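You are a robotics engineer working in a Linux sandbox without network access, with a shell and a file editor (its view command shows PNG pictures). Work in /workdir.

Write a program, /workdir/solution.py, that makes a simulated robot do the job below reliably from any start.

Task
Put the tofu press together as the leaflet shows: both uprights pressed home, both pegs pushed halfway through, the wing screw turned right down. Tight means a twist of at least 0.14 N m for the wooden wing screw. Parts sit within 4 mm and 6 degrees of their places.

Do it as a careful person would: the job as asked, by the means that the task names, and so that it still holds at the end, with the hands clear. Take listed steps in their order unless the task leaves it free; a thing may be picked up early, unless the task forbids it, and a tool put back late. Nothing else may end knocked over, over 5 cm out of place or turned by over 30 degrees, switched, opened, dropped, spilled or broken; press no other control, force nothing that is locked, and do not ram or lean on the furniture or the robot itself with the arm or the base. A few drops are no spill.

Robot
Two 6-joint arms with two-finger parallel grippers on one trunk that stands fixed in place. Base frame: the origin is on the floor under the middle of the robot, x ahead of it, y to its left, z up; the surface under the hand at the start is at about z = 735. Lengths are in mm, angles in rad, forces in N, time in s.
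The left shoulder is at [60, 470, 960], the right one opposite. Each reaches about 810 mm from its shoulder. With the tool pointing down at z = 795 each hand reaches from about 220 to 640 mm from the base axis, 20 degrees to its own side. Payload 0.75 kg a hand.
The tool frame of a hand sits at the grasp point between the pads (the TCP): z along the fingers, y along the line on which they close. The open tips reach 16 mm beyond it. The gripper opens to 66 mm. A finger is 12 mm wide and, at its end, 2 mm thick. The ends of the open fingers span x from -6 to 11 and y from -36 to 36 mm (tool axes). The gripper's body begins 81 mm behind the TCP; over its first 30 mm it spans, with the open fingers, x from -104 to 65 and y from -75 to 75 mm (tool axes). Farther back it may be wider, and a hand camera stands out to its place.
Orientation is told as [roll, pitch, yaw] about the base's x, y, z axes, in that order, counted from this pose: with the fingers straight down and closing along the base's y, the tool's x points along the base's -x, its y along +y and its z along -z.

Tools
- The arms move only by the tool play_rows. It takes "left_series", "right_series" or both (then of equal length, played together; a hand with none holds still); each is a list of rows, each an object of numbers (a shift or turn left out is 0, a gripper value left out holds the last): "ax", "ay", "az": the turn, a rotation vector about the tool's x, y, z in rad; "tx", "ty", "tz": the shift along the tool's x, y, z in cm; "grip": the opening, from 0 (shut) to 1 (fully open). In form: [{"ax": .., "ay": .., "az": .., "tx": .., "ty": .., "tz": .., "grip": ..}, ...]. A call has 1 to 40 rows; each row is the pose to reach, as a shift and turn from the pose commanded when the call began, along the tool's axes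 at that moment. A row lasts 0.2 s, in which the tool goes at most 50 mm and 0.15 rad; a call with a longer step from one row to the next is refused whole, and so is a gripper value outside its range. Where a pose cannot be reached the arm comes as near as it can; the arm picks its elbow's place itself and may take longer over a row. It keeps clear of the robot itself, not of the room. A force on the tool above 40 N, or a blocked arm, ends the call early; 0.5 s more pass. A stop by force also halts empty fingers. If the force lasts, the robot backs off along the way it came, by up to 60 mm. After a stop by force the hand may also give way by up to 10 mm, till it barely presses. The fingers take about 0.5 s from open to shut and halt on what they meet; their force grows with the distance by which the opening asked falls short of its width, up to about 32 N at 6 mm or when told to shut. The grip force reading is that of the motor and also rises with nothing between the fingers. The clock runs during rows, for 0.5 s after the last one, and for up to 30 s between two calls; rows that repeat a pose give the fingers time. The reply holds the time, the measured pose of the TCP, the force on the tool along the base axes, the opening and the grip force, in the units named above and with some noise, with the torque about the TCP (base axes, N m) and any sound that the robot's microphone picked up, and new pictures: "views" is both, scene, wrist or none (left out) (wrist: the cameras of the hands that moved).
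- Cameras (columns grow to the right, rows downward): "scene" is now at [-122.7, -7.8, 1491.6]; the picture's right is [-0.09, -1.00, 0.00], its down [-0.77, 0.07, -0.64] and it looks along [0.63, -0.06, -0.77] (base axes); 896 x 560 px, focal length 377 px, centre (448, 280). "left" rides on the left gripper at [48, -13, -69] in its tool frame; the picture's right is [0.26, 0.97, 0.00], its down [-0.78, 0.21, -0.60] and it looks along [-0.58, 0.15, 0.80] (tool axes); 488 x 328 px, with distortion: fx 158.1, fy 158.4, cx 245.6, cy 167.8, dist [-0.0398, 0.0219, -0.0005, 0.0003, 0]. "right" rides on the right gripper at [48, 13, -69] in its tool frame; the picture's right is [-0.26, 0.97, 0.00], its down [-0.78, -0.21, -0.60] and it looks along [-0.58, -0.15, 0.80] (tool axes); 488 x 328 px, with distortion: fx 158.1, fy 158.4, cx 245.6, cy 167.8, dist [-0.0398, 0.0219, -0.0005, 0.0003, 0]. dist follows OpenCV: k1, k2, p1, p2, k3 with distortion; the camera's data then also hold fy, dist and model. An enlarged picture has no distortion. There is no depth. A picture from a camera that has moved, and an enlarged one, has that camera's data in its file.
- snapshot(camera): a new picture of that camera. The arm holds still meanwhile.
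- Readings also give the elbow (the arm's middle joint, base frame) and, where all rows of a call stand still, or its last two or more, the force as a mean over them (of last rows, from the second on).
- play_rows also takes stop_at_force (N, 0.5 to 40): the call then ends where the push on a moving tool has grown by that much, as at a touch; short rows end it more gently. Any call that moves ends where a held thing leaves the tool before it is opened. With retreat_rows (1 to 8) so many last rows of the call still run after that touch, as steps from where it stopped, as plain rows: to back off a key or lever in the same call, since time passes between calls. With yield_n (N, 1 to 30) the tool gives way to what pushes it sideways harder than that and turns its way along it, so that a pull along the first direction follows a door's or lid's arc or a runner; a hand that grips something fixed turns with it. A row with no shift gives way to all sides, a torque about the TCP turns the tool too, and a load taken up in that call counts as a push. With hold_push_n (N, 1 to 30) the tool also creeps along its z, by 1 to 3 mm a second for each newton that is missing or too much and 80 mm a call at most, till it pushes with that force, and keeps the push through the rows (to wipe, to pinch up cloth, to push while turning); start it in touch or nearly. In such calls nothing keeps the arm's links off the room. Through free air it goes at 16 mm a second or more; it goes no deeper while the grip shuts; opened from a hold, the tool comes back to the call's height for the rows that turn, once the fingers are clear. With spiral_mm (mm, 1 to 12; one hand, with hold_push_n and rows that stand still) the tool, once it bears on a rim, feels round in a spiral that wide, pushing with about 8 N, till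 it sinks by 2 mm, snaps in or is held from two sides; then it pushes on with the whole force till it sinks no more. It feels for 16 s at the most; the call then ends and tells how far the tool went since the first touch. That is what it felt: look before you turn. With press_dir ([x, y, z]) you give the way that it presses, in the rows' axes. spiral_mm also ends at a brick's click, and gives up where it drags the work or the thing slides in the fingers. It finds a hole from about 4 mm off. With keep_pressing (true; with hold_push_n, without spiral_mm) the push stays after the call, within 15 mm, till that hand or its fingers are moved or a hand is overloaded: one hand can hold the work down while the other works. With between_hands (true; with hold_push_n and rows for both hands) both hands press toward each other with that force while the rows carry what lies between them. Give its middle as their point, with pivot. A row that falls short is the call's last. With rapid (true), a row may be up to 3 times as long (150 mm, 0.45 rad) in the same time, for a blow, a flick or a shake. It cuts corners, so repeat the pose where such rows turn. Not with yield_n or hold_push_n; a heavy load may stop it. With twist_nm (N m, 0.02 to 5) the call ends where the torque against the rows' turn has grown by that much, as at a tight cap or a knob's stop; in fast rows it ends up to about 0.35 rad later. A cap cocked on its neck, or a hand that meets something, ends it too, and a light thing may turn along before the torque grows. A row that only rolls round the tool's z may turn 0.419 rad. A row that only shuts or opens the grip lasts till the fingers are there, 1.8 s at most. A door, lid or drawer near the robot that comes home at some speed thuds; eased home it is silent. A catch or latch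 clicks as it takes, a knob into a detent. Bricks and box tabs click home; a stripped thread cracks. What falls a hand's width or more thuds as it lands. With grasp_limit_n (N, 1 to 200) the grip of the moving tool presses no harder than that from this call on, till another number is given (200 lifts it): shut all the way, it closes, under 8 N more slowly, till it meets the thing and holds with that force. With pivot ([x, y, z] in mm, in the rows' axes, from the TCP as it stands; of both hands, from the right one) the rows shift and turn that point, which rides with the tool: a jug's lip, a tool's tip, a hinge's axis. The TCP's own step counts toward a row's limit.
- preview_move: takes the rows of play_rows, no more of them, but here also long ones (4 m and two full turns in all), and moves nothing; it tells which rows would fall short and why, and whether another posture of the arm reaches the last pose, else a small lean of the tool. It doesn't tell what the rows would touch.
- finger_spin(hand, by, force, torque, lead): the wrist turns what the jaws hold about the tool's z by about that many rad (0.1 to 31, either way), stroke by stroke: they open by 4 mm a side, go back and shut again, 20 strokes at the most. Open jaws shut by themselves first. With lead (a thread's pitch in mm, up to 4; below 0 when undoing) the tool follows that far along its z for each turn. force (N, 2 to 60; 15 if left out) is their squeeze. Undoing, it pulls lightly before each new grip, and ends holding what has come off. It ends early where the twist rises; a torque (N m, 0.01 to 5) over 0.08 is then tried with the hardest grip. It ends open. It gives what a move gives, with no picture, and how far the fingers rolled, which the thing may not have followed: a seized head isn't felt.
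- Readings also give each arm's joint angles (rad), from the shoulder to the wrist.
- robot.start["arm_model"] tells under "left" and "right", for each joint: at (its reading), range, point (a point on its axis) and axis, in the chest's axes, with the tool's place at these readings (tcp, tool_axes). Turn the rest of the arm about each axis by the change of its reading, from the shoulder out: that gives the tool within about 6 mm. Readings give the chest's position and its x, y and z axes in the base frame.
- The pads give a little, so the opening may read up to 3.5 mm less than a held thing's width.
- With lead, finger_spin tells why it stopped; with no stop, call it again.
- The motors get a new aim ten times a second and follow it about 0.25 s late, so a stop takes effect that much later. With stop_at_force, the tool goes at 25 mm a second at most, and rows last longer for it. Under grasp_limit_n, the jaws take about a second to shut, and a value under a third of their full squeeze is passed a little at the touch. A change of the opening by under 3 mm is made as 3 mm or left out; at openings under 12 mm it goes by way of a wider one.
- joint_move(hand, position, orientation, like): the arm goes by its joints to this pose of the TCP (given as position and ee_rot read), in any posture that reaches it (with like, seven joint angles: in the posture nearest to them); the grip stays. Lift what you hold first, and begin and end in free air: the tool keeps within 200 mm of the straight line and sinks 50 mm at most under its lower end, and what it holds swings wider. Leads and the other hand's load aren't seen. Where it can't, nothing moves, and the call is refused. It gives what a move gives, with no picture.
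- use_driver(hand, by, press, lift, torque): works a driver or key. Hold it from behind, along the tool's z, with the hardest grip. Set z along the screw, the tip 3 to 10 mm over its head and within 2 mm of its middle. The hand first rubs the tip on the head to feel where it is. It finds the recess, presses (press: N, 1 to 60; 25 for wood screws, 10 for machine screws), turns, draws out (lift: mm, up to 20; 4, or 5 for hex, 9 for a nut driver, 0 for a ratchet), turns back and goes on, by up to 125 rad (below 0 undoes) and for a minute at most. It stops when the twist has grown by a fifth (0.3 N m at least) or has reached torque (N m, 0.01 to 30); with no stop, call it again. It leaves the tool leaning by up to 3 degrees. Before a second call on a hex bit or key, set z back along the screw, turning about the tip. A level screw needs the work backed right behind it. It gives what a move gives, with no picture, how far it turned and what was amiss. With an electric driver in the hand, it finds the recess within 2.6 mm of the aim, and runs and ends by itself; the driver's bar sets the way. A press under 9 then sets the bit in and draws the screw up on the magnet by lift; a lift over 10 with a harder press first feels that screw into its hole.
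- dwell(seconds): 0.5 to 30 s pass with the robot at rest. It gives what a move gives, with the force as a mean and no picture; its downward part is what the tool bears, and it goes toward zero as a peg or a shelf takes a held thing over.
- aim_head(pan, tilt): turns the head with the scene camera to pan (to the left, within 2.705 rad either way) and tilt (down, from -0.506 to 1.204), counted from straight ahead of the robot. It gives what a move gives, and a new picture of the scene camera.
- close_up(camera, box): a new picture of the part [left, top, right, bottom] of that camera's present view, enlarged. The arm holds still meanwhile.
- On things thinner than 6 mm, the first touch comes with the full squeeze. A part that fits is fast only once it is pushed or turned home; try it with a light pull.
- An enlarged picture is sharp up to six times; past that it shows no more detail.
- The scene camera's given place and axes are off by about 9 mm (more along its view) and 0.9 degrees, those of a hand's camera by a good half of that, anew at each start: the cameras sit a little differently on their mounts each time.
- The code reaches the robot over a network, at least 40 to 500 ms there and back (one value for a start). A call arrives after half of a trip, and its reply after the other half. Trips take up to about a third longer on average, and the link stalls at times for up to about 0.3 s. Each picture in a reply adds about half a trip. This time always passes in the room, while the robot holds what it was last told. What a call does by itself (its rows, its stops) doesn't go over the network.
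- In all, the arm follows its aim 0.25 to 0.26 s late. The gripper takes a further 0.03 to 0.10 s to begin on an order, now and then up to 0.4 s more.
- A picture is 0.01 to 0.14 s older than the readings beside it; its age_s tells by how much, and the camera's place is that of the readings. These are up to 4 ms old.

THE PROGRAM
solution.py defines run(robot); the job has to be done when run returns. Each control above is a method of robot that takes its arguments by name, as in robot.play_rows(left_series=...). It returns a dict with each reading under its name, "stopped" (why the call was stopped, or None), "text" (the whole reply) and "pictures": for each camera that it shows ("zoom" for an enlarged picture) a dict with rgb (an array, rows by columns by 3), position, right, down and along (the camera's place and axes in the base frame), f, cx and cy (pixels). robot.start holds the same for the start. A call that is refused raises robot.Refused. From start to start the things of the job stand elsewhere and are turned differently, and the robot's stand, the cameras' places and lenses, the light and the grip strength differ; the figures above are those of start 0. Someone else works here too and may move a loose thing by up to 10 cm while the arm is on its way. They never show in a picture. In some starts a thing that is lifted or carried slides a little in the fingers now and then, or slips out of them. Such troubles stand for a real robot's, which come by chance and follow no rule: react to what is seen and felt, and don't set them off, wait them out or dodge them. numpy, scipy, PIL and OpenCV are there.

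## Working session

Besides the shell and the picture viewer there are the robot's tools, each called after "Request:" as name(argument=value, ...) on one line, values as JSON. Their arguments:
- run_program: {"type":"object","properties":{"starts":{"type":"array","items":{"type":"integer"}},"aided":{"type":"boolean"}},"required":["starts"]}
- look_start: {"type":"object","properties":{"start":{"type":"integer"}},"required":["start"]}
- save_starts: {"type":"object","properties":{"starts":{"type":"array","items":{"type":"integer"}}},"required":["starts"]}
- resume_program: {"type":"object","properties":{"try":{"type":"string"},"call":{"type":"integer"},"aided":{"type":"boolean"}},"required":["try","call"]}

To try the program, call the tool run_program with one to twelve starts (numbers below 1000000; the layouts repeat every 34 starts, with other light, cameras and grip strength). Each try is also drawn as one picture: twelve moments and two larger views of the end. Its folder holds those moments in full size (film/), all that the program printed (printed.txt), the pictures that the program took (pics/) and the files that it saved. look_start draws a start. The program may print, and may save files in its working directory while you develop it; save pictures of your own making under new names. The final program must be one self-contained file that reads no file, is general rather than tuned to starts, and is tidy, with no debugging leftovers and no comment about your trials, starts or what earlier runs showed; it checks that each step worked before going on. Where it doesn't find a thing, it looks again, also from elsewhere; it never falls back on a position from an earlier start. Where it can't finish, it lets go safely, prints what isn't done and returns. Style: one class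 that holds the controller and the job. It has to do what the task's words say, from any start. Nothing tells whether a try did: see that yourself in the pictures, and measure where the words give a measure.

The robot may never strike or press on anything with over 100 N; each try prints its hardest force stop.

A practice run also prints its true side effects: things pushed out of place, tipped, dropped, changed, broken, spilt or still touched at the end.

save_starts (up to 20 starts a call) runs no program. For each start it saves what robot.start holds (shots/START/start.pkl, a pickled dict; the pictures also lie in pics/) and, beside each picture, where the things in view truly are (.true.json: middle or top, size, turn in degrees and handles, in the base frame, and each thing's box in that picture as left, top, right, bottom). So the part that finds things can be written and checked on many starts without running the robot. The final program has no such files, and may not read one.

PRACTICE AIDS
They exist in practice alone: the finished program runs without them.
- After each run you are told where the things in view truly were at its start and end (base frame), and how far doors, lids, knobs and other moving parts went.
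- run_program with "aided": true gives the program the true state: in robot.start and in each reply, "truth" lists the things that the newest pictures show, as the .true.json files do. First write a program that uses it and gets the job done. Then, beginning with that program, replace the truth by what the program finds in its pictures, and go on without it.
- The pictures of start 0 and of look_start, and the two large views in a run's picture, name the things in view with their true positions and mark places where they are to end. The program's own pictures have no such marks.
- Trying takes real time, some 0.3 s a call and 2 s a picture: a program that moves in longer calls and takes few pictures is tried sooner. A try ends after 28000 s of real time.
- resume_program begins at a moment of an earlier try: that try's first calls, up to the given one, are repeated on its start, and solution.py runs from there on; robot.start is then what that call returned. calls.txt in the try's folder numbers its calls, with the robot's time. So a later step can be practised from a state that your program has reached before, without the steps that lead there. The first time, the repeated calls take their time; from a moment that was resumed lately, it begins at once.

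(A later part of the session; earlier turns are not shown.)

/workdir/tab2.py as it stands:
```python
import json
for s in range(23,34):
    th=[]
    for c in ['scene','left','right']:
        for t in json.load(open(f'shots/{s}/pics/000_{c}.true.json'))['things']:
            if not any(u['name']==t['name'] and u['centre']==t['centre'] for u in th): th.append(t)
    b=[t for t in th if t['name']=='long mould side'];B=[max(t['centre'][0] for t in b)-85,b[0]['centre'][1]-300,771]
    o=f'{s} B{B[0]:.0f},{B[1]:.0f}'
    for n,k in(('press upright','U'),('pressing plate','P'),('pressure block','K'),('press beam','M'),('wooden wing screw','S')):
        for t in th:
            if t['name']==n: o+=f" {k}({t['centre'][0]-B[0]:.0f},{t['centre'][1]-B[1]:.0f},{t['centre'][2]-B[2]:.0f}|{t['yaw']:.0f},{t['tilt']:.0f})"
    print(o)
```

```bash
cd /workdir; cat src/i_see.py src/j_plan.py
```

```text
    # ------------------------------------------------------------ seeing

    def blockers(self):
        return [self.board, self.base] + self.parts + [n for a in self.arms for n in [a.tool] + a.links]

    def picture(self, eye, points, margin=12.0):
        """An enlarged picture that takes in these points, with so many mm around them."""
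        lens = self.lenses[eye.name]
        local = carry(inverse(world(eye)), points)
        depth = np.maximum(local[:, 2:], 0.3 * np.linalg.norm(local, axis=1, keepdims=True))
        pixels, border = lens.centre + lens.f * local[:, :2] / depth, lens.f * margin / depth
        low, high = np.clip((pixels - border).min(0), 0, lens.size), np.clip((pixels + border).max(0), 0, lens.size)
        size = lens.size * np.clip(((high - low) / lens.size).max(), 1 / 6, 0.98)
        corner = np.clip((low + high - size) / 2, 0, lens.size - size)
        reply = self.robot.close_up(camera=eye.name, box=np.r_[corner, corner + size].tolist())
        return new_view(reply["pictures"]["zoom"], eye)

    def in_kit(self, points):
        return carry(self.base.local, points)

    def new_part(self, kind, place, shift=2.0, angle=2.0):
        part = frame(place, shape=kind.shape, name=kind.name)
        part.kind, part.doubt, part.step = kind, np.linalg.inv(spread(shift, angle)), None
        return part

    def find_kit(self):
        """Finds the base with the board and its racks, and with them the head camera's true pose."""
        picture = self.take(self.robot.aim_head(pan=0.0, tilt=0.85))["pictures"]["scene"]
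        given = camera_pose(picture)
        self.head = frame(given, name="scene")
        view = new_view(picture, self.head)
        self.base = frame(pose(), shape=base_shape())
        self.board = frame(pose(), self.base, board_shape())
        self.table = frame(pose(), self.base, table_shape())
        turns = turn(np.arange(-16, 17, 4)[:, None] * DEG * Z)
        spots = np.mgrid[330:720:6, -260:260:6, 0:1].reshape(3, -1).T + (SURFACE - TABLE_TOP) * Z
        tone = view.image[..., 1]
        wood = np.clip((tone - np.percentile(sample(tone, project(view, spots)[0]), 25) - 0.18) / 0.2, 0, 1)
        scores = sweep(view, self.base.shape, turns, np.broadcast_to(spots, (len(turns), *spots.shape)),
                       wood, np.zeros(wood.shape, bool))
        kinds, flipped = self.kinds, turn(np.pi * X)
        stowed = [(kinds.long, pose((x, 300, 9))) for x in (30, 85)]
        stowed += [(kinds.short, pose((x, 300, 6), flipped)) for x in (-30, -85)]
        stowed += [(kinds.peg, pose((-155, y, -10), turn(np.pi / 2 * Y))) for y in (-200, -255)]
        self.parts = [self.new_part(kind, place, 1.5, 1.0) for kind, place in stowed]
        for part in self.parts:
            part.parent = self.base
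        things = [self.base, self.board] + self.parts
        for _ in range(4):
            k, i = np.unravel_index(scores.argmax(), scores.shape)
            scores[:, np.linalg.norm(spots - spots[i], axis=1) < 25] = -9
            self.base.local, self.head.local = pose(spots[i], turns[k]), given.copy()
            views = [self.picture(self.head, self.in_kit([(-260, 480 * s, -30), (-260, -40 * s, -30), (110, 0, 40)]))
                     for s in (1, -1)]
            level = np.diag([10, 10, 0.01, 1e-5, 1e-5, 3 * DEG]) ** 2
            search(views, things, things, self.base, level * 0.3)
            search(views, things, things, self.head, np.linalg.inv(spread(3, 0.3)))
            beliefs = [(self.base, self.base.local.copy(), np.linalg.inv(level * 4)), (self.head, given, spread(8, 0.8))]
            if fit(views, things, things, beliefs, (9, 6, 4, 2.5, 1.5)).share(*things) > 0.55:
                break
        else:
            raise Trouble("the press's base was not found")
        views += [self.picture(self.head, self.in_kit([(-85, -135, -24), (-85, 135, -24), (85, 0, 0)]))]
        fit(views, things, things, beliefs, (2.5, 1.5, 1, 1))
        for part in self.parts:
            part.local, part.parent = world(part), None
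        self.head.home = self.head.local.copy()
        return views[:2]

    def survey(self):
        return [self.picture(self.head, self.in_kit([(-260, 480 * s, -30), (-260, -40 * s, -30), (110, 0, 40)]))
                for s in (1, -1)]

    def wood_in(self, view):
        """Where a head picture is wood-coloured, and where that tells nothing."""
        spots = self.in_kit(np.mgrid[-210:110:20, -440:440:20, 0:1].reshape(3, -1).T + BOARD_TOP * Z)
        tone = view.image[..., 1]
        pixels = project(view, spots)[0]
        pixels = pixels[((pixels > 0) & (pixels < view.size)).all(1)]
        plain = np.percentile(sample(tone, pixels), 25) if len(pixels) > 8 else np.percentile(tone, 10)
        wood = np.clip((tone - plain - 0.2) / 0.16, 0, 1)
        grid = np.mgrid[0:view.size[1], 0:view.size[0]][::-1].transpose(1, 2, 0)
        on_table = carry(inverse(self.base.local), ray_to_level(view, grid, SURFACE))
        return wood, (on_table[..., 0] < -252) | (on_table[..., 0] > 165) | (np.abs(on_table[..., 1]) > 580)

    def lay_down(self, part):
        """Slides a part along the head camera's line of sight till it rests on what lies below."""
        ray = unit(part.local[:3, 3] - self.head.local[:3, 3])
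        places = np.array([shifted(part.local, ray * s) for s in np.arange(-50, 30, 0.5)])
        points = np.vstack([part.shape.skin, part.shape.edges[::3, :3]])
        points = carry_all(places, points)
        room = clearance(points, 0, solids_of([self.table, self.board, self.base]), 5.0)
        room[carry(inverse(self.base.local), points)[..., 0] < -255] = 5
        touching = np.nonzero(room.min(1) < -0.5)[0]
        if len(touching):
            part.local = places[touching[0]]

    def judge(self, part, view, wood, known, reaches):
        """Fits a guess at a loose part to a head picture and tells how well it matches."""
        blockers = self.blockers() + [part]
        for spans in (reaches, reaches[-2:]):
            self.lay_down(part)
            belief = spread(np.array([6, 6, 1.5]), np.array([5, 5, 10]))
            result = fit([view], [part], blockers, [(part, part.local.copy(), belief)], spans)
        part.doubt = result.covariance + np.linalg.inv(spread(0.7, 1.2))
        ray = np.r_[unit(part.local[:3, 3] - self.head.local[:3, 3]), 0, 0, 0]
        part.doubt += 3.0 ** 2 * np.outer(ray, ray)
        return result.share(part) * overlap(view, part, wood, known)

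    def find(self, kind, views, floor=BOARD_TOP):
        """Finds a loose part of this kind among the wood in the pictures that is not yet explained."""
        guesses = []
        for view in views:
            wood, vague = self.wood_in(view)
            known = vague | silhouette(view, [n for n in self.blockers() if n is not self.board], 2)
            spare = cv2.erode(((wood > 0.5) & ~known).astype(np.uint8), np.ones((3, 3), np.uint8))
            pixels = np.argwhere(spare[::3, ::3])[:, ::-1] * 3.0
            pixels = pixels[::1 + len(pixels) // 1800]
            if not len(pixels):
                continue
            turns = np.array([turn(a * Z) @ rest for rest in kind.rests for a in
                              (np.arange(40) * np.pi / 20 if abs(rest[2, 2]) < 0.99 or len(kind.twins) == 2 else [0])
                              if abs(rest[2, 2]) < 0.99 or a < 3.1])
            level = self.base.local[2, 3] + floor
            places = np.array([ray_to_level(view, pixels, level - (kind.shape.skin @ axes[2]).min()) for axes in turns])
            scores = sweep(view, kind.shape, turns, places, wood, known)
            for _ in range(6):
                k, i = np.unravel_index(scores.argmax(), scores.shape)
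                alike = np.einsum("nij,ij->n", turns, turns[k]) > 2.75
                scores[np.outer(alike, np.linalg.norm(pixels - pixels[i], axis=1) < 14)] = -9
                part = self.new_part(kind, pose(places[k, i], turns[k]))
                guesses.append((self.judge(part, view, wood, known, (7, 4, 2.5, 2)), part))
        guesses.sort(key=lambda guess: -guess[0])
        if not guesses or guesses[0][0] < 0.25:
            return None
        first = guesses[0][1]
        view = self.picture(self.head, carry(first.local, kind.shape.skin), 25)
        wood, vague = self.wood_in(view)
        known = vague | silhouette(view, [n for n in self.blockers() if n is not self.board], 3)
        near = [part for _, part in guesses if length(part.local[:3, 3] - first.local[:3, 3]) < 25][:4]
        near += [self.new_part(kind, first.local @ pose(axes=turn(v))) for v in self.look_alikes(kind)]
        merits = [self.judge(part, view, wood, known, (5, 3, 1.5, 1)) for part in near]
        best = near[int(np.argmax(merits))]
        best.merit = max(merits)
        return best if best.merit > 0.3 else None

    def look_alikes(self, kind):
        """Turns under which a part has much the same outline."""
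        if kind is self.kinds.upright:
            return [np.pi * X, np.pi / 2 * Z, np.pi * unit(X + Y)]
        if kind is self.kinds.screw:
            return [a * DEG * Z for a in (-60, -30, 30, 60, 90)]
        return [np.pi * X] if kind is self.kinds.block else []

    def find_parts(self, views):
        for kind in (self.kinds.beam, self.kinds.plate, self.kinds.upright, self.kinds.upright,
                     self.kinds.block, self.kinds.screw):
            part = self.find(kind, views)
            if part:
                self.parts.append(part)

    def find_fingers(self, arm, views):
        """Finds where the hand's camera truly sits from the outline of the open fingers."""
        given, best = arm.eye.local.copy(), None
        for start in np.array([(0, 0, 0), (5, 5, 5), (-5, 5, -5), (5, -5, -5), (-5, -5, 5)], float):
            arm.eye.local = shifted(given, start)
            fingers = frame(pose(), arm.tool, hand_shape(FULL_OPENING))
            search(views, [fingers], [], arm.eye, np.linalg.inv(spread(5, 0.1)))
            result = fit(views, [fingers], [], [(arm.eye, given, spread(7, 0.25))], (3, 2, 1.5, 1, 1))
            if best is None or result.share(fingers) > best[0]:
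                best = (result.share(fingers), arm.eye.local)
        arm.eye.local = best[1]

    def calibrate(self, arm):
        """Learns an arm's error by looking at the base from a few sides."""
        self.grip(arm, FULL_OPENING)
        views = [self.picture(arm.eye, carry(arm.tool.local, [(0, -45, 16), (0, 45, 16), (0, 0, -25)]))]
        toward = unit((self.base.local[:3, 3] - arm.shoulder) * [1, 1, 0])
        heading = np.arctan2(toward[1], toward[0])
        for k, (back, high, lean, spin) in enumerate(((170, 200, 0, 0), (130, 170, -0.3, 0.9), (130, 170, 0.3, -0.9))):
            axes = turn(heading * Z) @ turn(lean * X) @ turn(-0.25 * Y) @ turn(spin * Z) @ TOOL_DOWN
            target = pose(self.base.local[:3, 3] - back * toward + high * Z, axes)
            while backward(arm, target)[1] < 25:
                target = shifted(target, -10 * toward)
            self.travel(arm, self.posture(arm, target))
            if k == 0:
                views.append(self.picture(arm.eye, carry(arm.tool.local, [(0, -45, 16), (0, 45, 16), (0, 0, -25)])))
                self.find_fingers(arm, views)
            self.look([arm], [], self.in_kit([(x, y, 0) for x in (-120, 100) for y in (-200, 200)]), head=False)

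    def look(self, arms, parts, points, head=True):
        """Fits the hands, what they hold and the given parts to new pictures of these points."""
        views = [self.picture(arm.eye, points) for arm in arms] + ([self.picture(self.head, points)] if head else [])
        for arm in arms:
            if arm.held:
                arm.held.doubt = arm.held.doubt + np.linalg.inv(spread(0.3, 0.3))
        parts = list(parts) + [arm.held for arm in arms if arm.held]
        fixed = [self.base, self.board] + [p for p in self.parts if p.step and not any(p is q for q in parts)]
        things, blockers = fixed + parts, self.blockers()
        nodes = [arm.tool for arm in arms] + parts
        doubts = [self.tool_doubt(arm) for arm in arms] + [part.doubt for part in parts]
        beliefs = [(n, n.local.copy(), np.linalg.inv(d)) for n, d in zip(nodes, doubts)]
        beliefs.append((self.head, self.head.home, spread(0.5, 0.03)))
        sizes = [np.sqrt(np.diag(d)[:3].max()) + 60 * np.sqrt(np.diag(d)[3:].max()) for d in doubts]
        for node, doubt, size in zip(nodes, doubts, sizes):
            if size > 3.5:
                search(views, things, blockers, node, doubt * 1.5, 4000 if size > 10 else 1500)
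        result = fit(views, things, blockers, beliefs, (4, 2.5, 1.5, 1, 1) if max(sizes) > 2 else (2.5, 1.5, 1, 1))
        blocks = [result.covariance[6 * k:6 * k + 6, 6 * k:6 * k + 6] for k in range(len(nodes))]
        for arm, block in zip(arms, blocks):
            self.correct(arm, block)
        for part, block in zip(parts, blocks[len(arms):]):
            part.doubt = block + np.linalg.inv(spread(0.15, 0.1))
        result.views = views
        return result

    # ------------------------------------------------------------ planning

    HANDOVER_COST = 6.0

    def strain(self, arm, tools):
        """How awkward each run of tool poses (last axis but two) is for an arm; inf if beyond it."""
        tools = np.array(tools)
        tools[..., :3, 3] -= arm.error[6:9]
        q, left = backward(arm, tools)
        q = q - arm.error[:6]
        room = np.minimum(q - arm.limits[:, 0], arm.limits[:, 1] - q).min(-1)
        cost = (22 / np.maximum(left - 3, 1e-3) + 0.12 / np.maximum(room - 0.08, 1e-5)
                + 0.2 / np.maximum(q[..., 4] - 0.15, 1e-5)).max(-1)
        jump = np.abs(q - q[..., :1, :]).max((-1, -2))
        return np.where((cost < 7) & (jump < 0.9), cost + jump, np.inf)

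    def run_costs(self, arm, tools, openings, solids):
        """The cost of each run of tool poses, with the hand's opening at each of them."""
        shape = tools.shape[:-3]
        openings = np.broadcast_to(openings, tools.shape[:-2]).reshape(-1, tools.shape[-3])
        tools = tools.reshape(-1, *tools.shape[-3:])
        costs = self.strain(arm, tools)
        some = np.nonzero(np.isfinite(costs))[0]
        if len(some):
            keys = np.round(np.c_[tools[some, 0, :3].reshape(-1, 12) * 20 + 0.013, openings[some, 0]])
            _, first, back = np.unique(keys.astype(int), axis=0, return_index=True, return_inverse=True)
            room = hand_room(tools[some[first]], openings[some[first]], solids).min(1)[back.ravel()]
            costs[some] += np.where(room > 0.3, 3 / (np.maximum(room, 0.3) + 0.5) - 0.35, np.inf)
        return costs.reshape(shape)

    def goal(self, step, out=0.0):
        """Where a step's part belongs, going by where its mates truly are, so many mm short of home."""
        home = self.base.local @ step.home
        moves = [carry(world(mate.part) @ inverse(self.base.local @ mate.part.twin), self.in_kit(point))
                 - self.in_kit(point) for mate, point in step.mates]
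        if len(moves) == 2:
            span = self.in_kit(step.mates[1][1]) - self.in_kit(step.mates[0][1])
            home = nudge(home, np.r_[0, 0, 0, 0, 0, np.cross(span, moves[1] - moves[0])[2] / (span @ span)])
        way = self.base.local[:3, :3] @ step.way
        move = np.mean(moves, 0) if moves else np.zeros(3)
        return shifted(home, move - (move @ way + out) * way)

    def put_costs(self, arm, part, step, grasps, widths):
        """What it costs to set a part in from each grasp, for each of its like turns and for each
        distance short of home at which it may be let go of."""
        costs, spans = [], widths[:, None, None] + np.array([0, 0, RELEASE, RELEASE])
        solids = self.obstacles(without=[part])
        for last in step.lasts:
            outs = (step.entry + 22, max(step.entry / 2, last), last, last)
            tools = np.array([self.goal(step, out) for out in outs]) @ (part.kind.twins @ grasps[:, None])[:, :, None]
            tools[:, :, 3] = backed(tools[:, :, 3], 30)
            costs.append(self.run_costs(arm, tools, spans, solids) + 0.3 * (last - step.lasts[0]))
        return np.stack(costs, -1)

    def pick_costs(self, arm, part, lean):
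        kind = part.kind
        at = world(part) @ kind.grasps @ lean
        tools = np.stack([at, backed(at, 18), backed(at, 40), pose(30 * Z) @ at], 1)
        openings = np.minimum(kind.openings + 30 * length(turn_of(lean[:3, :3])), FULL_OPENING)
        return self.run_costs(arm, tools, openings[:, None], self.obstacles(without=[part]))

    def pair_costs(self, kind, grasp, width, opening, takes):
        """What it costs for the other hand to take each of these grasps while this one holds."""
        ways = np.stack([backed(kind.grasps[takes], d) for d in (0, 20, 45)], 1)
        hands = [frame(grasp, shape=hand_shape(round(span))) for span in (width, opening)]
        hands.append(frame(backed(grasp, 25), shape=hands[1].shape))
        room = hand_room(ways, kind.openings[takes, None], solids_of(hands), 20.0).min(1)
        return np.where(room > 5, 14 / np.maximum(room, 5) - 0.7, np.inf)

    def spread_best(self, kind, costs, count):
        """The cheapest grasps, leaving out those much like a cheaper one."""
        marks = carry_all(kind.grasps, np.array([PAD, (0, 0, -45), (25, 0, 0)])).reshape(len(costs), -1)
        costs, chosen = costs.copy(), []
        while len(chosen) < count and np.isfinite(costs.min()):
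            chosen.append(int(costs.argmin()))
            costs[np.linalg.norm(marks - marks[chosen[-1]], axis=1) < (12 if len(kind.twins) == 2 else 24)] = np.inf
        return np.array(chosen, int)

    def values(self, part, step):
        """For each arm, what it costs to finish the step from each grasp without letting go."""
        kind = part.kind
        return {arm.side: self.put_costs(arm, part, step, kind.grasps, kind.widths).min((1, 2)) + kind.costs
                for arm in self.arms}

    def passes(self, kind, grasp, width, opening, theirs, mine):
        """The other hand's grasps, with what it costs to finish by way of each. Where that hand
        cannot finish, it is to hold the part while this one takes it anew."""
        takes = self.spread_best(kind, theirs, 40)
        costs = self.pair_costs(kind, grasp, width, opening, takes) + theirs[takes] if len(takes) else np.zeros(0)
        if not np.isfinite(costs).any():
            takes, costs = self.spread_best(kind, kind.costs, 150), np.full(150, np.inf)
            costs = costs[:len(takes)]
            for last in self.spread_best(kind, mine, 8):
                onward = self.pair_costs(kind, kind.grasps[last], kind.widths[last], kind.openings[last], takes)
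                costs = np.minimum(costs, onward + mine[last] + self.HANDOVER_COST)
            costs = costs + 0.5 * kind.costs[takes] + self.pair_costs(kind, grasp, width, opening, takes)
        return takes, costs + self.HANDOVER_COST

    def plan_pick(self, part, step):
        """The arm, grasp and lean with which the step costs least in all."""
        kind, values, options = part.kind, self.values(part, step), []
        for angle in (0, 12, -12):
            if angle and (kind.widths.min() < 20 or options and min(o.cost for o in options) < 14):
                break
            lean = pose(PAD - abs(angle) / 3 * Z, turn(angle * DEG * X)) @ pose(-PAD)
            for arm in self.arms:
                picks = self.pick_costs(arm, part, lean) + abs(angle) / 3
                mine, theirs = values[arm.side], values[self.other(arm).side]
                k = int((picks + mine).argmin())
                options.append(Record(arm=arm, index=k, lean=lean, cost=picks[k] + mine[k], direct=True))
                for k in self.spread_best(kind, picks + 0.5 * kind.costs, 24):
                    start = picks[k] + 0.5 * kind.costs[k]
                    if start + self.HANDOVER_COST + min(theirs.min(), 9 + mine.min()) < min(o.cost for o in options):
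                        costs = self.passes(kind, kind.grasps[k], kind.widths[k], kind.openings[k], theirs, mine)[1]
                        options.append(Record(arm=arm, index=k, lean=lean, cost=start + costs.min(), direct=False))
        return min(options, key=lambda option: option.cost)

    def plan_meeting(self, giver, part, step):
        """The other hand's grasp, and a pose of the part at which both arms are at ease."""
        kind, taker, grasp = part.kind, self.other(giver), inverse(part.local)
        values = self.values(part, step)
        takes, costs = self.passes(kind, grasp, part.width, part.opening, values[taker.side], values[giver.side])
        chance = np.random.default_rng(1)
        places = np.tile(np.eye(4), (5000, 1, 1))
        places[:, :3, :3] = Rotation.from_quat(chance.standard_normal((5000, 4))).as_matrix()
        places[:, :3, 3] = chance.uniform((280, -90, SURFACE + 110), (460, 90, SURFACE + 240), (5000, 3))
        gives = np.stack([places @ grasp, backed(places @ grasp, 45)], 1)
        ease = self.strain(giver, gives) + (places[:, 2, 3] - SURFACE - 110) / 80
        places, gives, ease = (v[np.isfinite(ease)] for v in (places, gives, ease))
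        solids, best = self.obstacles(without=[part]), None
        for k in np.argsort(costs)[:5]:
            if not np.isfinite(costs[k]):
                break
            tools = np.stack([backed(places @ kind.grasps[takes[k]], d) for d in (0, 45, 80)], 1)
            total = costs[k] + 0.6 * (ease + self.strain(taker, tools))
            some = np.argsort(total)[:250]
            room = np.minimum(hand_room(np.concatenate([tools[some], gives[some]], 1), 50.0, solids, 30.0).min(1),
                              clearance(carry_all(places[some], kind.shape.skin), 0, solids).min(1))
            total = np.where(room >= 27, total[some], np.inf)
            if np.isfinite(total.min()) and (best is None or total.min() < best.cost):
                best = Record(cost=total.min(), index=takes[k], place=places[some[total.argmin()]])
        if best is None:
            raise Trouble(f"there is no way to pass the {kind.name} to the other hand")
        return best

    def lay_out_steps(self):
        """The leaflet's steps. Home is the part's pose in kit axes and way the way it goes in; it
        meets its mates entry mm short of home, and may be let go of at any of lasts."""
        kinds = self.kinds

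        def step(name, kind, place, entry, axes=None, way=-Z, mates=(), lasts=(0,)):
            self.steps.append(Record(name=name, kind=kind, home=pose(place, axes), entry=entry, way=way,
                                     mates=mates, lasts=lasts, part=None))
            return self.steps[-1]

        longs = [step(name + " long side", kinds.long, (k * GROOVE_X, 0, 27), 6)
                 for name, k in (("far", 1), ("near", -1))]
        sides = (("left", 1), ("right", -1))
        for name, k in sides:
            step(name + " short side", kinds.short, (0, k * NOTCH_Y, 30), 60, turn(np.pi * unit(X + Y)),
                 mates=[(side, (side.home[0, 3], k * NOTCH_Y, 45)) for side in longs], lasts=(0, 9, 18))
        plate = step("plate", kinds.plate, (0, 0, 19), 60, lasts=(0, 6, 12, 20))
        step("block", kinds.block, (0, 0, 37.7), 50, mates=[(plate, (0, 0, 30))])
        posts = [step(name + " upright", kinds.upright, (0, k * POST_Y, 50.5), 20.5) for name, k in sides]
        beam = step("beam", kinds.beam, (0, 0, 85.5), 48, mates=[(post, post.home[:3, 3] + 65 * Z) for post in posts])
        for (name, k), post in zip(sides, posts):
            step(name + " peg", kinds.peg, (0, k * POST_Y, 102.7), 52, turn(np.pi / 2 * Y), X,
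                 [(post, (0, k * POST_Y, 102.7))], (0, 26))
        step("wing screw", kinds.screw, (0, 0, 98.3), 34.7, mates=[(beam, (0, 0, 97))], lasts=(18,))
```

```bash
cd /workdir; cat src/l_job.py harness.py x2.py build.py offplan.py v.py
```

```text
    # ------------------------------------------------------------ taking and passing

    def outline(self, part, near=None, reach=70.0):
        """A part's skin in the base frame, or what of it lies within reach of a point."""
        points = carry(world(part), part.shape.skin)
        if near is None:
            return points
        distances = np.linalg.norm(points - near, axis=1)
        return points[distances < max(reach, distances.min() + 10)]

    def close_on(self, arm, part, index, lean=np.eye(4), giver=None):
        """Brings the hand to a grasp by sight and shuts it."""
        kind, arms = part.kind, [arm] + [giver] * bool(giver)
        grasp = kind.grasps[index] @ lean
        self.grip(arm, kind.openings[index] + 30 * length(turn_of(lean[:3, :3])))
        self.travel(arm, self.posture(arm, backed(world(part) @ grasp, 45)))
        for back in (22, 0):
            pad = carry(world(part) @ grasp, PAD)
            seen = self.look(arms, [part] * (not giver), self.outline(part, pad, 100))
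            if seen.share(part) < 0.45:
                raise Trouble(f"the {kind.name} is not where it was")
            self.settle(arm, backed(world(part) @ grasp, back), 2.0 if back else 1.0, tries=2 if back else 4)
        lying = inverse(arm.tool.local) @ world(part)
        self.grip(arm, 0)
        if abs(arm.opening - kind.widths[index] + 1.5) > 4.5:
            self.grip(arm, kind.openings[index])
            self.slide(arm, backed(arm.tool.local, 45))
            raise Trouble(f"the fingers missed the {kind.name}")
        meant = pose(-PAD) @ inverse(kind.grasps[index])
        off = gap(np.eye(4), pose(-PAD) @ lying @ inverse(meant)) * [1, 0, 1, 0, 1, 0]
        part.local, part.parent = pose(PAD) @ nudge(np.eye(4), off) @ meant, arm.tool
        part.width, part.opening, arm.held = kind.widths[index], kind.openings[index], part
        self.loosen(part, 1.2, 2.5)

    def loosen(self, part, shift, angle):
        """Doubts where a part sits between the pads: it may have slid, or swung about them."""
        lever = np.eye(6)
        lever[:3, 3:] = -cross_matrix(part.local[:3, 3] - PAD)
        sizes = np.r_[shift, 0.7, shift, np.array([1.5, angle, 1.5]) * DEG]
        part.doubt = lever @ np.diag(sizes ** 2) @ lever.T

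    def let_go(self, arm, opening):
        part, arm.held = arm.held, None
        if part.parent is arm.tool:
            part.local, part.parent = world(part), None
            part.doubt = np.linalg.inv(spread(1.5, 1.5))
        self.grip(arm, opening)
        self.slide(arm, backed(arm.tool.local, 45), 10.0)

    def pick(self, part, plan):
        arm = plan.arm
        self.close_on(arm, part, plan.index, plan.lean)
        self.slide(arm, shifted(arm.tool.local, 32 * Z))

    def pass_on(self, giver, part, step):
        taker, meeting = self.other(giver), self.plan_meeting(giver, part, step)
        self.travel(giver, self.posture(giver, meeting.place @ inverse(part.local)))
        opening = part.opening
        self.close_on(taker, part, meeting.index, giver=giver)
        self.let_go(giver, opening)
        self.park(giver)

    def fetch(self, step):
        """Gets a part for this step into a hand that can set it in."""
        options = [(self.plan_pick(part, step), part) for part in self.parts if part.kind is step.kind and not part.step]
        plan, part = min(options, key=lambda option: option[0].cost)
        if not np.isfinite(plan.cost):
            raise Trouble(f"there is no way to take the {step.kind.name}")
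        arm = plan.arm
        self.park(self.other(arm))
        self.pick(part, plan)
        if not plan.direct:
            self.pass_on(arm, part, step)
            arm = self.other(arm)
        return arm, part

    def plan_put(self, arm, part, step):
        costs = self.put_costs(arm, part, step, inverse(part.local)[None], np.array([part.width]))[0]
        twin, last = np.unravel_index(costs.argmin(), costs.shape)
        return Record(cost=costs.min(), twin=part.kind.twins[twin], last=step.lasts[last])

    def prepare(self):
        for arm in self.arms:
            self.sync(arm, self.rest_pose(arm))
        self.find_parts(self.find_kit())
        self.lay_out_steps()
        for arm in self.arms:
            self.calibrate(arm)
            self.park(arm)
import pickle,os,time,sys,traceback
np.set_printoptions(precision=2,suppress=True,linewidth=200)
_d=open('/workdir/dev.py').read();exec(_d[_d.index('def draw'):])
U=np.array([1,1,1,57.3,57.3,57.3])
class Counted:
    def __init__(s,r,n=0): s.r=r;s.n=n;s.start=r.start;s.Refused=r.Refused;s.t=0
    def __getattr__(s,k):
        f=getattr(s.r,k)
        def g(**a):
            o=f(**a);s.n+=1;s.t=o.get('time_s',s.t);s.last=o
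            if o.get('stopped'): print('   STOPPED',s.n,k,o['stopped'])
            return o
        return g
class Dev(TofuPress):
    quiet=False
    def look(s,arms,parts,points,**k):
        nodes=[a.tool for a in arms]+list(parts)+[a.held for a in arms if a.held];before=[n.local.copy() for n in nodes]
        r=super().look(arms,parts,points,**k)
        th=[s.base,s.board]+[p for p in s.parts if p.step or any(p is n for n in nodes)]
        os.makedirs('looks',exist_ok=True)
        tile([draw(v,th,s.blockers(),560/v.size[1]) for v in r.views],len(r.views),f'looks/{s.robot.n:04d}.jpg')
        print(f'  look {s.robot.n} base {r.share(s.base):.2f}',*[f"{n.name or 'tool'} {gap(b,n.local)*U}"+(f' {r.share(n):.2f}' if n.name else '') for n,b in zip(nodes,before)])
        return r
    def follow(s,arm,postures,*a,**k):
        q0=arm.q.copy();b=arm.bias.copy();r=super().follow(arm,postures,*a,**k)
        s.log.append((arm.side,q0,np.array(postures),arm.q.copy(),arm.aim.copy(),b,a,k));return r
    def save(s,name=''):
        d={k:v for k,v in vars(s).items() if k!='robot'}
        pickle.dump((s.robot.n,d),open(f'ck_{s.robot.n}.pkl','wb'));print(f'== checkpoint {s.robot.n} {name} t={s.robot.t} real={time.time()-T0:.0f}')
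    def show(s,name,views,things=None):
        tile([draw(v,things or [s.base,s.board]+s.parts,s.blockers()) for v in views],2,name+'.jpg')
def begin(robot,ck=None):
    global T0;T0=time.time()
    if ck is None:
        c=Dev(Counted(robot));c.log=[];return c
    n,d=pickle.load(open('/workdir/runs/'+ck,'rb'));c=Dev.__new__(Dev);vars(c).update(d);c.robot=Counted(robot,n)
    fresh=kinds_of_part()
    for k,v in vars(c.kinds).items(): vars(v).update(vars(getattr(fresh,k)))
    for p in c.parts: p.shape=p.kind.shape
    c.base.shape=base_shape();c.board.shape=board_shape()
    old=c.steps;c.steps=[];c.lay_out_steps()
    for a,b in zip(old,c.steps):
        b.part=a.part
        if a.part: a.part.step=b
    return c
def run(robot):
    c=begin(robot,'011_start18/ck_57.pkl');st=c.steps[0];arm=c.arms[0];part=arm.held;put=c.plan_put(arm,part,st)
    at=lambda out,d=np.zeros(3):shifted(c.goal(st,out),d)@put.twin@inverse(part.local)
    pts=c.in_kit([(x,y,0) for x in(0,85) for y in(-110,0,110)]+[(50,0,70)])
    ends=np.array([(0,-85,-33),(0,85,-33)])
    def rep(t):
        e=carry(world(part),ends)-carry(c.goal(st)@put.twin,ends);print(f'{t:8s}',c.robot.n,e.ravel(),arm.force,((arm.q-arm.aim)*1e3).round());return e[:,2].mean()
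    c.look([arm],[],pts);c.settle(arm,at(9),.5);out=9
    for i in range(12):
        c.slide(arm,at(max(out-3.5,-2)),4,free=False);out=rep('feed')
        if out<1.2: break
    q0=arm.q.copy();a0=arm.aim.copy();J=jacobian(arm,q0);K=np.array([43,265,227,10.4,37,10.4])*1e3;L=[]
    for W in([0,0,-5,0,0,0],[0,0,-10,0,0,0],[0,0,-10,0,0,200],[0,0,-10,0,0,-200],[0,4,-10,0,0,0],[0,-4,-10,0,0,0],[0,0,-10,200,0,0],[0,0,-10,-200,0,0],[0,0,-10,0,80,0],[0,0,-10,0,-80,0],[0,0,-18,0,0,0],[0,0,-3,0,0,0]):
        c.play(arm,[a0+J.T@W/K]*4,6);c.take(c.robot.dwell(seconds=1));print(W,end=' ');rep('');L.append((arm.q.copy(),arm.aim.copy(),arm.force,arm.torque,W))
        if W[2]==-18 or W[2]==-3: arm.doubt[9:,9:]+=c.LOCAL_DOUBT*4;c.look([arm],[],pts)
    pickle.dump(L,open('log.pkl','wb'))
import glob,sys
s=''.join(open(f).read() for f in sorted(glob.glob('/workdir/src/[a-j]_*.py'))+sorted(glob.glob('/workdir/src/[l-m]_*.py')))
if len(sys.argv)>1: s+='\n\n'+open('/workdir/harness.py').read()+'\n'+open(sys.argv[1]).read()
open('/workdir/solution.py','w').write(s)
exec(open('/workdir/dev.py').read())
def truth(s):
    th=[]
    for c in ['scene','left','right']:
        for t in json.load(open(f'/workdir/shots/{s}/pics/000_{c}.true.json'))['things']:
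            if not any(u['name']==t['name'] and u['centre']==t['centre'] for u in th): th.append(t)
    return th
_K=kinds_of_part();kinds_of_part=lambda:_K
def setup(s):
    st=pickle.load(open(f'/workdir/shots/{s}/start.pkl','rb'));c=TofuPress(Record(start=st));th=truth(s)
    b=[t for t in th if t['name']=='long mould side'];B=[max(t['centre'][0] for t in b)-85,b[0]['centre'][1]-300,771]
    c.base=frame(pose(B),shape=base_shape());c.board=frame(pose(),c.base,board_shape());c.table=frame(pose(),c.base,table_shape());k=c.kinds
    stowed = [(k.long, pose((x, 300, 9))) for x in (30, 85)]+[(k.short, pose((x, 300, 6), turn(np.pi*X))) for x in (-30, -85)]+[(k.peg, pose((-155, y, -10), turn(np.pi / 2 * Y))) for y in (-200, -255)]
    c.parts=[c.new_part(a,c.base.local@p) for a,p in stowed]
    N={'press upright':k.upright,'pressing plate':k.plate,'pressure block':k.block,'press beam':k.beam,'wooden wing screw':k.screw}
    for t in th:
        if t['name'] in N:
            R=turn((t['yaw']+90)*DEG*Z)
            if t['tilt']: R=R@turn(t['tilt']*DEG*Y)
            if t['name']=='press upright' and t['tilt']: R=turn(t['yaw']*DEG*Z)@turn(t['tilt']*DEG*Y)@turn(np.pi/2*Z)
            c.parts.append(c.new_part(N[t['name']],pose(t['centre'],R)))
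    for a in c.arms: a.q=backward(a,c.rest_pose(a))[0];c.pose_arm(a)
    c.lay_out_steps();return c,B
if __name__=='__main__':
  for s in map(int,sys.argv[1:]):
    c,B=setup(s);t0=time.time();o=f'{s} {B[:2]}'
    for st in c.steps:
        ps=[p for p in c.parts if p.kind is st.kind and not p.step]
        if not ps: o+=' ?';continue
        plans=[(c.plan_pick(p,st),p) for p in ps];pl,p=min(plans,key=lambda a:a[0].cost)
        k=p.kind;g=k.grasps[pl.index];v=c.values(p,st)[pl.arm.side][pl.index]
        tilt=np.arccos(-(world(p)@g)[2,2])/DEG
        o+=f" | {st.name[:9]} {pl.arm.side[0]}{pl.cost:.0f} w{k.widths[pl.index]:.0f} t{tilt:.0f}"+('L' if abs(pl.lean[1,2])>.01 else '')
        if not pl.direct:
            l0=p.local;p.local=inverse(g);p.parent=pl.arm.tool;p.width=k.widths[pl.index];p.opening=k.openings[pl.index]
            try:
                m=c.plan_meeting(pl.arm,p,st);o+=f" H{m.cost:.0f} w{k.widths[m.index]:.0f}"+('' if np.isfinite(c.values(p,st)[c.other(pl.arm).side][m.index]) else ' BRIDGE')
            except Trouble: o+=' NOMEET'
            p.parent=None
        p.local=c.goal(st);p.twin=st.home;p.step=st;st.part=p
    print(o,round(time.time()-t0),flush=True)
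import sys,cv2,numpy as np,glob
run=glob.glob('/workdir/runs/'+sys.argv[1]+'*')[0];ims=[]
for a in sys.argv[2:]:
    f=f'{run}/looks/{int(a):04d}.jpg' if a.isdigit() else glob.glob(f'{run}/{a}*')[0];i=cv2.imread(f);s=min(1,1600/i.shape[1]);ims.append(cv2.resize(i,None,fx=s,fy=s,interpolation=cv2.INTER_AREA))
w=max(i.shape[1] for i in ims);cv2.imwrite('/workdir/m.png',np.vstack([cv2.copyMakeBorder(i,0,2,0,w-i.shape[1],0) for i in ims]))
```

```bash
cd /workdir; ls runs pics start0/pics | head -60; ls runs/013_start18 runs/013_start18/*/ | head -50; cat dev.py; python3 tab2.py | head -40
```

```text
pics:

runs:
002_start1
004_start0
005_start0
006_start0
007_start15
007_start18
007_start3
008_start1
008_start18
009_start1
010_start1
011_start18
012_start18
013_start18

start0/pics:
000_left.json
000_left.png
000_right.json
000_right.png
000_scene.json
000_scene.png
runs/013_start18:
calls.txt
film
film.png
log.pkl
looks
pics
printed.txt
solution.py

runs/013_start18/film/:
00_150s.png
01_159s.png
02_159s.png
03_169s.png
04_178s.png
05_178s.png
06_188s.png
07_188s.png
08_199s.png
09_209s.png
10_209s.png
11_218s.png

runs/013_start18/looks/:
0059.jpg
0092.jpg
0096.jpg

runs/013_start18/pics/:
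077_zoom.json
077_zoom.png
078_zoom.json
078_zoom.png
079_zoom.json
079_zoom.png
117_zoom.json
117_zoom.png
118_zoom.json
118_zoom.png
121_zoom.json
121_zoom.png
122_zoom.json
122_zoom.png
import glob,pickle,json,sys,time
_src=''.join(open(f).read() for f in sorted(glob.glob('/workdir/src/[a-m]_*.py')));open('/tmp/all.py','w').write(_src)
exec(compile(_src,'/tmp/all.py','exec'))
np.set_printoptions(precision=2,suppress=True,linewidth=170)
def draw(view,things,blockers=None,scale=1,res=None):
    im=cv2.resize(view.rgb[...,::-1].copy(),None,fx=scale,fy=scale,interpolation=cv2.INTER_CUBIC)
    S=solids_of(blockers if blockers is not None else things)
    for t in things:
        if view.eye.name not in getattr(t,'seen_by',(view.eye.name,)): continue
        g=visible_edges(view,t,S)
        if not len(g.pixels): continue
        find_edges(g,1.5)
        for p,o,s,sc,w in zip(g.pixels,g.offset,g.strength,g.scale,g.weight):
            c=(0,255,0) if s>0 and abs(o)<max(1,.5*sc) else (0,0,255) if s>0 else (255,0,255)
            if w<.3: c=(255,255,0)
            cv2.circle(im,tuple(np.round(((p+.5)*scale-.5)*16).astype(int)),16,c,-1,cv2.LINE_AA,4)
    return im
def tile(ims,cols,out='/workdir/m.png'):
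    w=max(i.shape[1] for i in ims);h=max(i.shape[0] for i in ims)
    M=np.zeros((h*((len(ims)+cols-1)//cols),w*cols,3),np.uint8)
    for k,i in enumerate(ims): M[(k//cols)*h:(k//cols)*h+i.shape[0],(k%cols)*w:(k%cols)*w+i.shape[1]]=i
    cv2.imwrite(out,M)
def ortho(view,O,U,V,ur,vr,s=5,grid=10):
    u=np.arange(ur[0],ur[1],1/s);v=np.arange(vr[0],vr[1],1/s)
    P=np.array(O)+u[None,:,None]*np.array(U)+v[:,None,None]*np.array(V)
    px=project(view,P)[0].astype(np.float32)
    im=cv2.remap(view.rgb[...,::-1].copy(),px,None,cv2.INTER_CUBIC);ov=im.copy()
    for a in range(int(np.ceil(ur[0]/grid))*grid,int(ur[1]),grid):
        x=int(round((a-ur[0])*s));cv2.line(ov,(x,0),(x,len(v)),(255,255,255));cv2.putText(im,str(a),(x-8,10),0,.33,(0,255,255))
    for a in range(int(np.ceil(vr[0]/grid))*grid,int(vr[1]),grid):
        y=int(round((a-vr[0])*s));cv2.line(ov,(0,y),(len(u),y),(255,255,255));cv2.putText(im,str(a),(0,y+3),0,.33,(0,255,255))
    return cv2.addWeighted(im,.75,ov,.25,0)
23 B440,-30 U(-200,445,-11|103,90) U(-235,363,-16|173,90) P(-36,-231,-5|-90,0) K(-204,-384,4|-77,0) M(78,-305,-12|-90,0) S(-52,-448,-9|-1,126)
24 B540,-30 U(-65,425,-11|84,90) U(-187,314,-11|-167,90) P(-35,-245,-5|-90,0) K(-61,-368,4|37,0) M(78,-305,-12|-90,0) S(-107,-365,-9|177,103)
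25 B490,70 U(-183,464,-14|90,82) U(-248,267,-20|179,90) P(-35,-245,-5|-90,0) K(-119,-307,4|86,0) M(78,-305,-12|-90,0)
26 B490,-30 U(-125,411,-11|161,90) U(-244,285,-18|180,80) P(-35,-245,-5|-90,0) K(-158,-326,4|-54,0) M(78,-352,-12|-76,0) S(-191,-410,-9|115,103)
27 B490,20 U(-248,297,-19|180,78) U(-130,282,-11|92,90) P(-184,-42,-5|33,0) K(-95,-449,4|180,0) M(78,-305,-12|-90,0) S(-167,-469,-22|83,89)
28 B540,-80 U(-69,458,-12|90,80) U(-236,344,-17|180,90) P(-39,-224,-5|-102,0) K(-80,-414,4|57,0) M(78,-305,-12|-90,0) S(-198,-460,-18|-30,108)
29 B540,-80 U(-241,365,-17|180,103) U(-211,252,-11|58,90) P(-151,-64,-5|-81,0) K(-202,-436,4|176,0) M(78,-305,-12|-90,0) S(-221,-336,-9|-87,126)
30 B490,-30 U(-55,405,-11|77,90) U(-173,227,-11|175,90) P(-31,-212,-5|-8,0) K(-154,-517,-14|-172,90) M(78,-305,-12|-90,0) S(-104,-334,-9|-62,103)
31 B540,-30 U(-137,437,-11|96,90) U(-235,264,-16|180,94) P(-35,-290,-5|176,0) K(-103,-428,4|56,0) M(78,-305,-12|-90,0) S(-199,-440,-9|87,103)
32 B540,-80 U(-221,339,-11|-180,75) U(-206,275,47|-18,0) P(-179,-34,-5|11,0) K(-65,-327,4|43,0) M(78,-305,-12|-90,0) S(-179,-323,-9|121,103)
33 B490,-30 U(-190,336,-11|142,90) U(-159,235,47|11,0) P(-32,-228,-5|127,0) K(-76,-413,4|-109,0) M(93,-333,-12|-93,0) S(-172,-339,-9|149,103)
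```

View /workdir/start0/pics/000_scene.png

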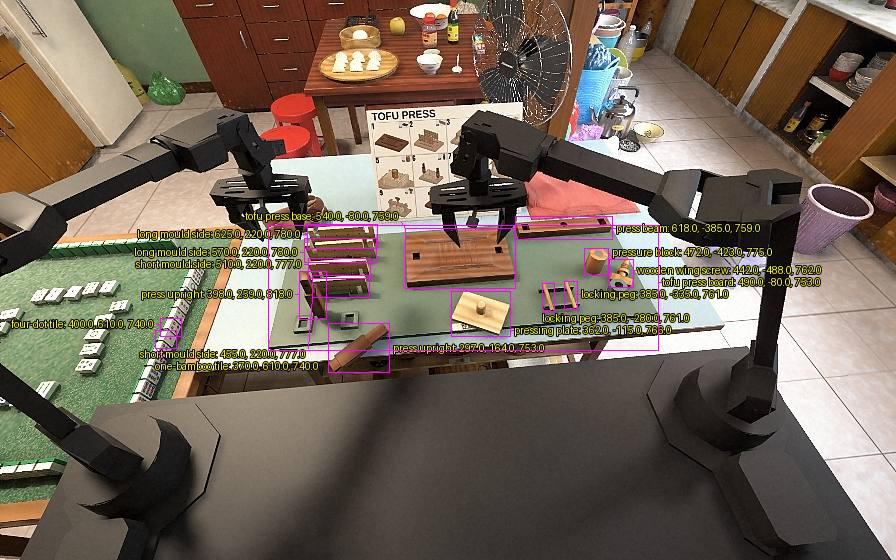

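```bash
cd /workdir; cat runs/013_start18/printed.txt | tail -40; tail -12 runs/013_start18/calls.txt | cut -c1-250; cat shots/18/pics/000_scene.true.json | head -c 3000
```

```text
  look 59 base 0.86 tool [0.25 0.03 0.54 0.03 0.09 0.03] long side [-0.24  0.17 -0.02 -0.09  0.11 -0.01] 0.88
feed     66 [ 0.08 -0.24  5.88  0.35 -0.25  5.46] [-2.8  2.9  2.9] [ 1.  8. 10. -5.  1. -5.]
feed     67 [0.54 0.23 3.59 0.39 0.23 3.52] [ 0.7 -0.5  4.3] [ 2.  3. 17. -3. -6. -6.]
feed     68 [-0.08  0.29  1.01 -0.11  0.29  1.28] [-2.   0.5  3. ] [ 2.  4. 14. -9. -4. -1.]
[0, 0, -5, 0, 0, 0]          70 [-0.11  1.19 -1.55  1.03  1.17  0.76] [ 4.6 -4.5  9.7] [ 4. -6. -2. 27. -3.  5.]
[0, 0, -10, 0, 0, 0]          72 [-2.96  3.12 -5.52  1.45  2.9   1.48] [ 1.5 -3.6 17. ] [ 11. -24. -12.  42.  -4.   8.]
[0, 0, -10, 0, 0, 200]          74 [-2.49  3.24 -5.64  1.13  3.04  1.49] [-7.3  0.9 17.2] [ 16. -25. -10.  34.  -2.   1.]
[0, 0, -10, 0, 0, -200]          76 [-3.18  3.34 -6.08  1.97  3.07  1.47] [ 7.2 -5.5 16.6] [  7. -25. -11.  46. -10.  15.]
[0, 4, -10, 0, 0, 0]          78 [-3.45  6.26 -9.48  2.27  5.77  1.78] [-6.  -5.5 18.2] [ 59. -28. -20.  43.  -1.  24.]
[0, -4, -10, 0, 0, 0]          80 [-1.85  2.68 -5.69  1.27  2.54  0.22] [ 3.8  2.5 16.2] [-35. -19.  -9.  17.  -6.   9.]
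[0, 0, -10, 200, 0, 0]          82 [-2.98  4.54 -8.83  2.29  4.18  0.49] [ 4.3 -4.1 17.5] [ 13. -22. -18.  39.  -3.  14.]
[0, 0, -10, -200, 0, 0]          84 [-2.2   4.36 -7.24  1.8   4.14  0.15] [ 5.6 -5.3 15.4] [  9. -23.  -9.  28.  -5.   6.]
[0, 0, -10, 0, 80, 0]          86 [-2.38  4.46 -7.24  1.59  4.23  0.15] [ 7.8 -7.9 16.5] [  9. -24.  -8.  40.  -7.   0.]
[0, 0, -10, 0, -80, 0]          88 [-2.42  4.86 -8.01  1.75  4.58  0.29] [ 3.7 -3.  16.5] [ 10. -23. -12.  38.  -2.  19.]
[0, 0, -18, 0, 0, 0]          90 [ -6.29  12.66 -26.68   3.42  11.29  -7.84] [ 4.  -6.9 21.7] [ 21. -38. -27.  47. -12.  11.]
  look 92 base 0.86 tool [-1.49 -3.3   2.    0.27 -0.22  0.05] long side [-0.11 -0.11  0.17  0.05  0.01  0.02] 0.33
[0, 0, -3, 0, 0, 0]          94 [ -3.55   6.18 -16.58  -1.29   5.99  -8.98] [-12.7   7.2   3.9] [ -1.  12.   6. -15.   2.   4.]
  look 96 base 0.87 tool [ 0.28 -1.76 -0.47 -0.03  0.01 -0.03] long side [-0.2  -0.34  0.28 -0.42  0.07 -0.25] 0.37
85 202.0 s play_rows
86 203.7 s dwell
87 205.4 s play_rows
88 207.2 s dwell
89 209.5 s play_rows
90 211.1 s dwell
91 211.3 s close_up
92 211.7 s close_up
93 215.3 s play_rows
94 217.0 s dwell
95 217.2 s close_up
96 217.4 s close_up
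{"time_s": 0.0, "things": [{"name": "long mould side", "centre": [575.0, 270.0, 780.0], "size": [170.0, 10.0, 66.0], "yaw": -90.0, "tilt": 0, "foot_top_z": [747.0, 813.0], "box": [303, 200, 380, 224]}, {"name": "short mould side", "centre": [460.0, 270.0, 777.0], "size": [140.0, 10.0, 60.0], "yaw": -90.0, "tilt": 0, "foot_top_z": [747.0, 807.0], "box": [299, 239, 368, 261]}, {"name": "locking peg", "centre": [335.0, -230.0, 761.0], "size": [8.0, 8.0, 80.0], "yaw": -90.0, "tilt": 90, "foot_top_z": [757.0, 765.0], "box": [560, 289, 569, 324]}, {"name": "long mould side", "centre": [520.0, 270.0, 780.0], "size": [170.0, 10.0, 66.0], "yaw": -90.0, "tilt": 0, "foot_top_z": [747.0, 813.0], "box": [298, 217, 377, 241]}, {"name": "short mould side", "centre": [405.0, 270.0, 777.0], "size": [140.0, 10.0, 60.0], "yaw": -90.0, "tilt": 0, "foot_top_z": [747.0, 807.0], "box": [293, 259, 364, 280]}, {"name": "locking peg", "centre": [335.0, -285.0, 761.0], "size": [8.0, 8.0, 80.0], "yaw": -90.0, "tilt": 90, "foot_top_z": [757.0, 765.0], "box": [586, 290, 596, 324]}, {"name": "pressing plate", "centre": [455.0, -275.0, 766.0], "size": [116.0, 86.0, 38.0], "yaw": -90.0, "tilt": 0, "foot_top_z": [747.0, 785.0], "box": [547, 248, 606, 281]}, {"name": "pressure block", "centre": [393.0, -377.0, 775.0], "size": [44.0, 44.0, 56.0], "yaw": 17.0, "tilt": 0, "foot_top_z": [747.0, 803.0], "box": [616, 265, 646, 297]}, {"name": "press beam", "centre": [568.0, -335.0, 759.0], "size": [260.0, 44.0, 24.0], "yaw": -90.0, "tilt": 0, "foot_top_z": [747.0, 771.0], "box": [538, 215, 652, 236]}, {"name": "press upright", "centre": [359.0, 400.0, 760.0], "size": [26.0, 32.0, 142.0], "yaw": 174.0, "tilt": 90, "foot_top_z": [747.0, 773.0], "box": [247, 262, 284, 322]}, {"name": "press upright", "centre": [274.0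, 309.0, 760.0], "size": [26.0, 32.0, 142.0], "yaw": 170.0, "tilt": 90, "foot_top_z": [747.0, 773.0], "box": [273, 296, 324, 355]}, {"name": "wooden wing screw", "centre": [485.0, -479.0, 762.0], "size": [54.0, 28.0, 71.0], "yaw": -24.0, "tilt": 122, "foot_top_z": [729.0, 794.0], "box": [652, 241, 676, 270]}, {"name": "tofu press board", "centre": [440.0, -30.0, 753.0], "size": [900.0, 340.0, 36.0], "yaw": -90.0, "tilt": 0, "foot_top_z": [735.0, 771.0], "box": [247, 211, 691, 342]}, {"name": "tofu press base", "centre": [490.0, -30.0, 759.0], "size": [270.0, 170.0, 24.0], "yaw": -90.0, "tilt": 0, "foot_top_z": [747.0, 771.0], "box": [406, 217, 530, 281]}, {"name": "tofu press leaflet", "centre": [749.0, -16.0, 868.0], "size": [420.0, 193.0, 265.0], "yaw": -92.0, "tilt": 0, "foot_top_z": [735.0, 1000.0], "box": [374, 71, 559, 208]}]}
```

```bash
cd /workdir; python3 v.py 013 59 92; ls runs/011_start18 runs/011_start18/looks
```

```text
runs/011_start18:
calls.txt
ck_34.pkl
ck_46.pkl
ck_57.pkl
film
film.png
found.jpg
looks
pics
printed.txt
solution.py

runs/011_start18/looks:
0017.jpg
0019.jpg
0021.jpg
0028.jpg
0030.jpg
0032.jpg
0040.jpg
0043.jpg
0050.jpg
0057.jpg
```

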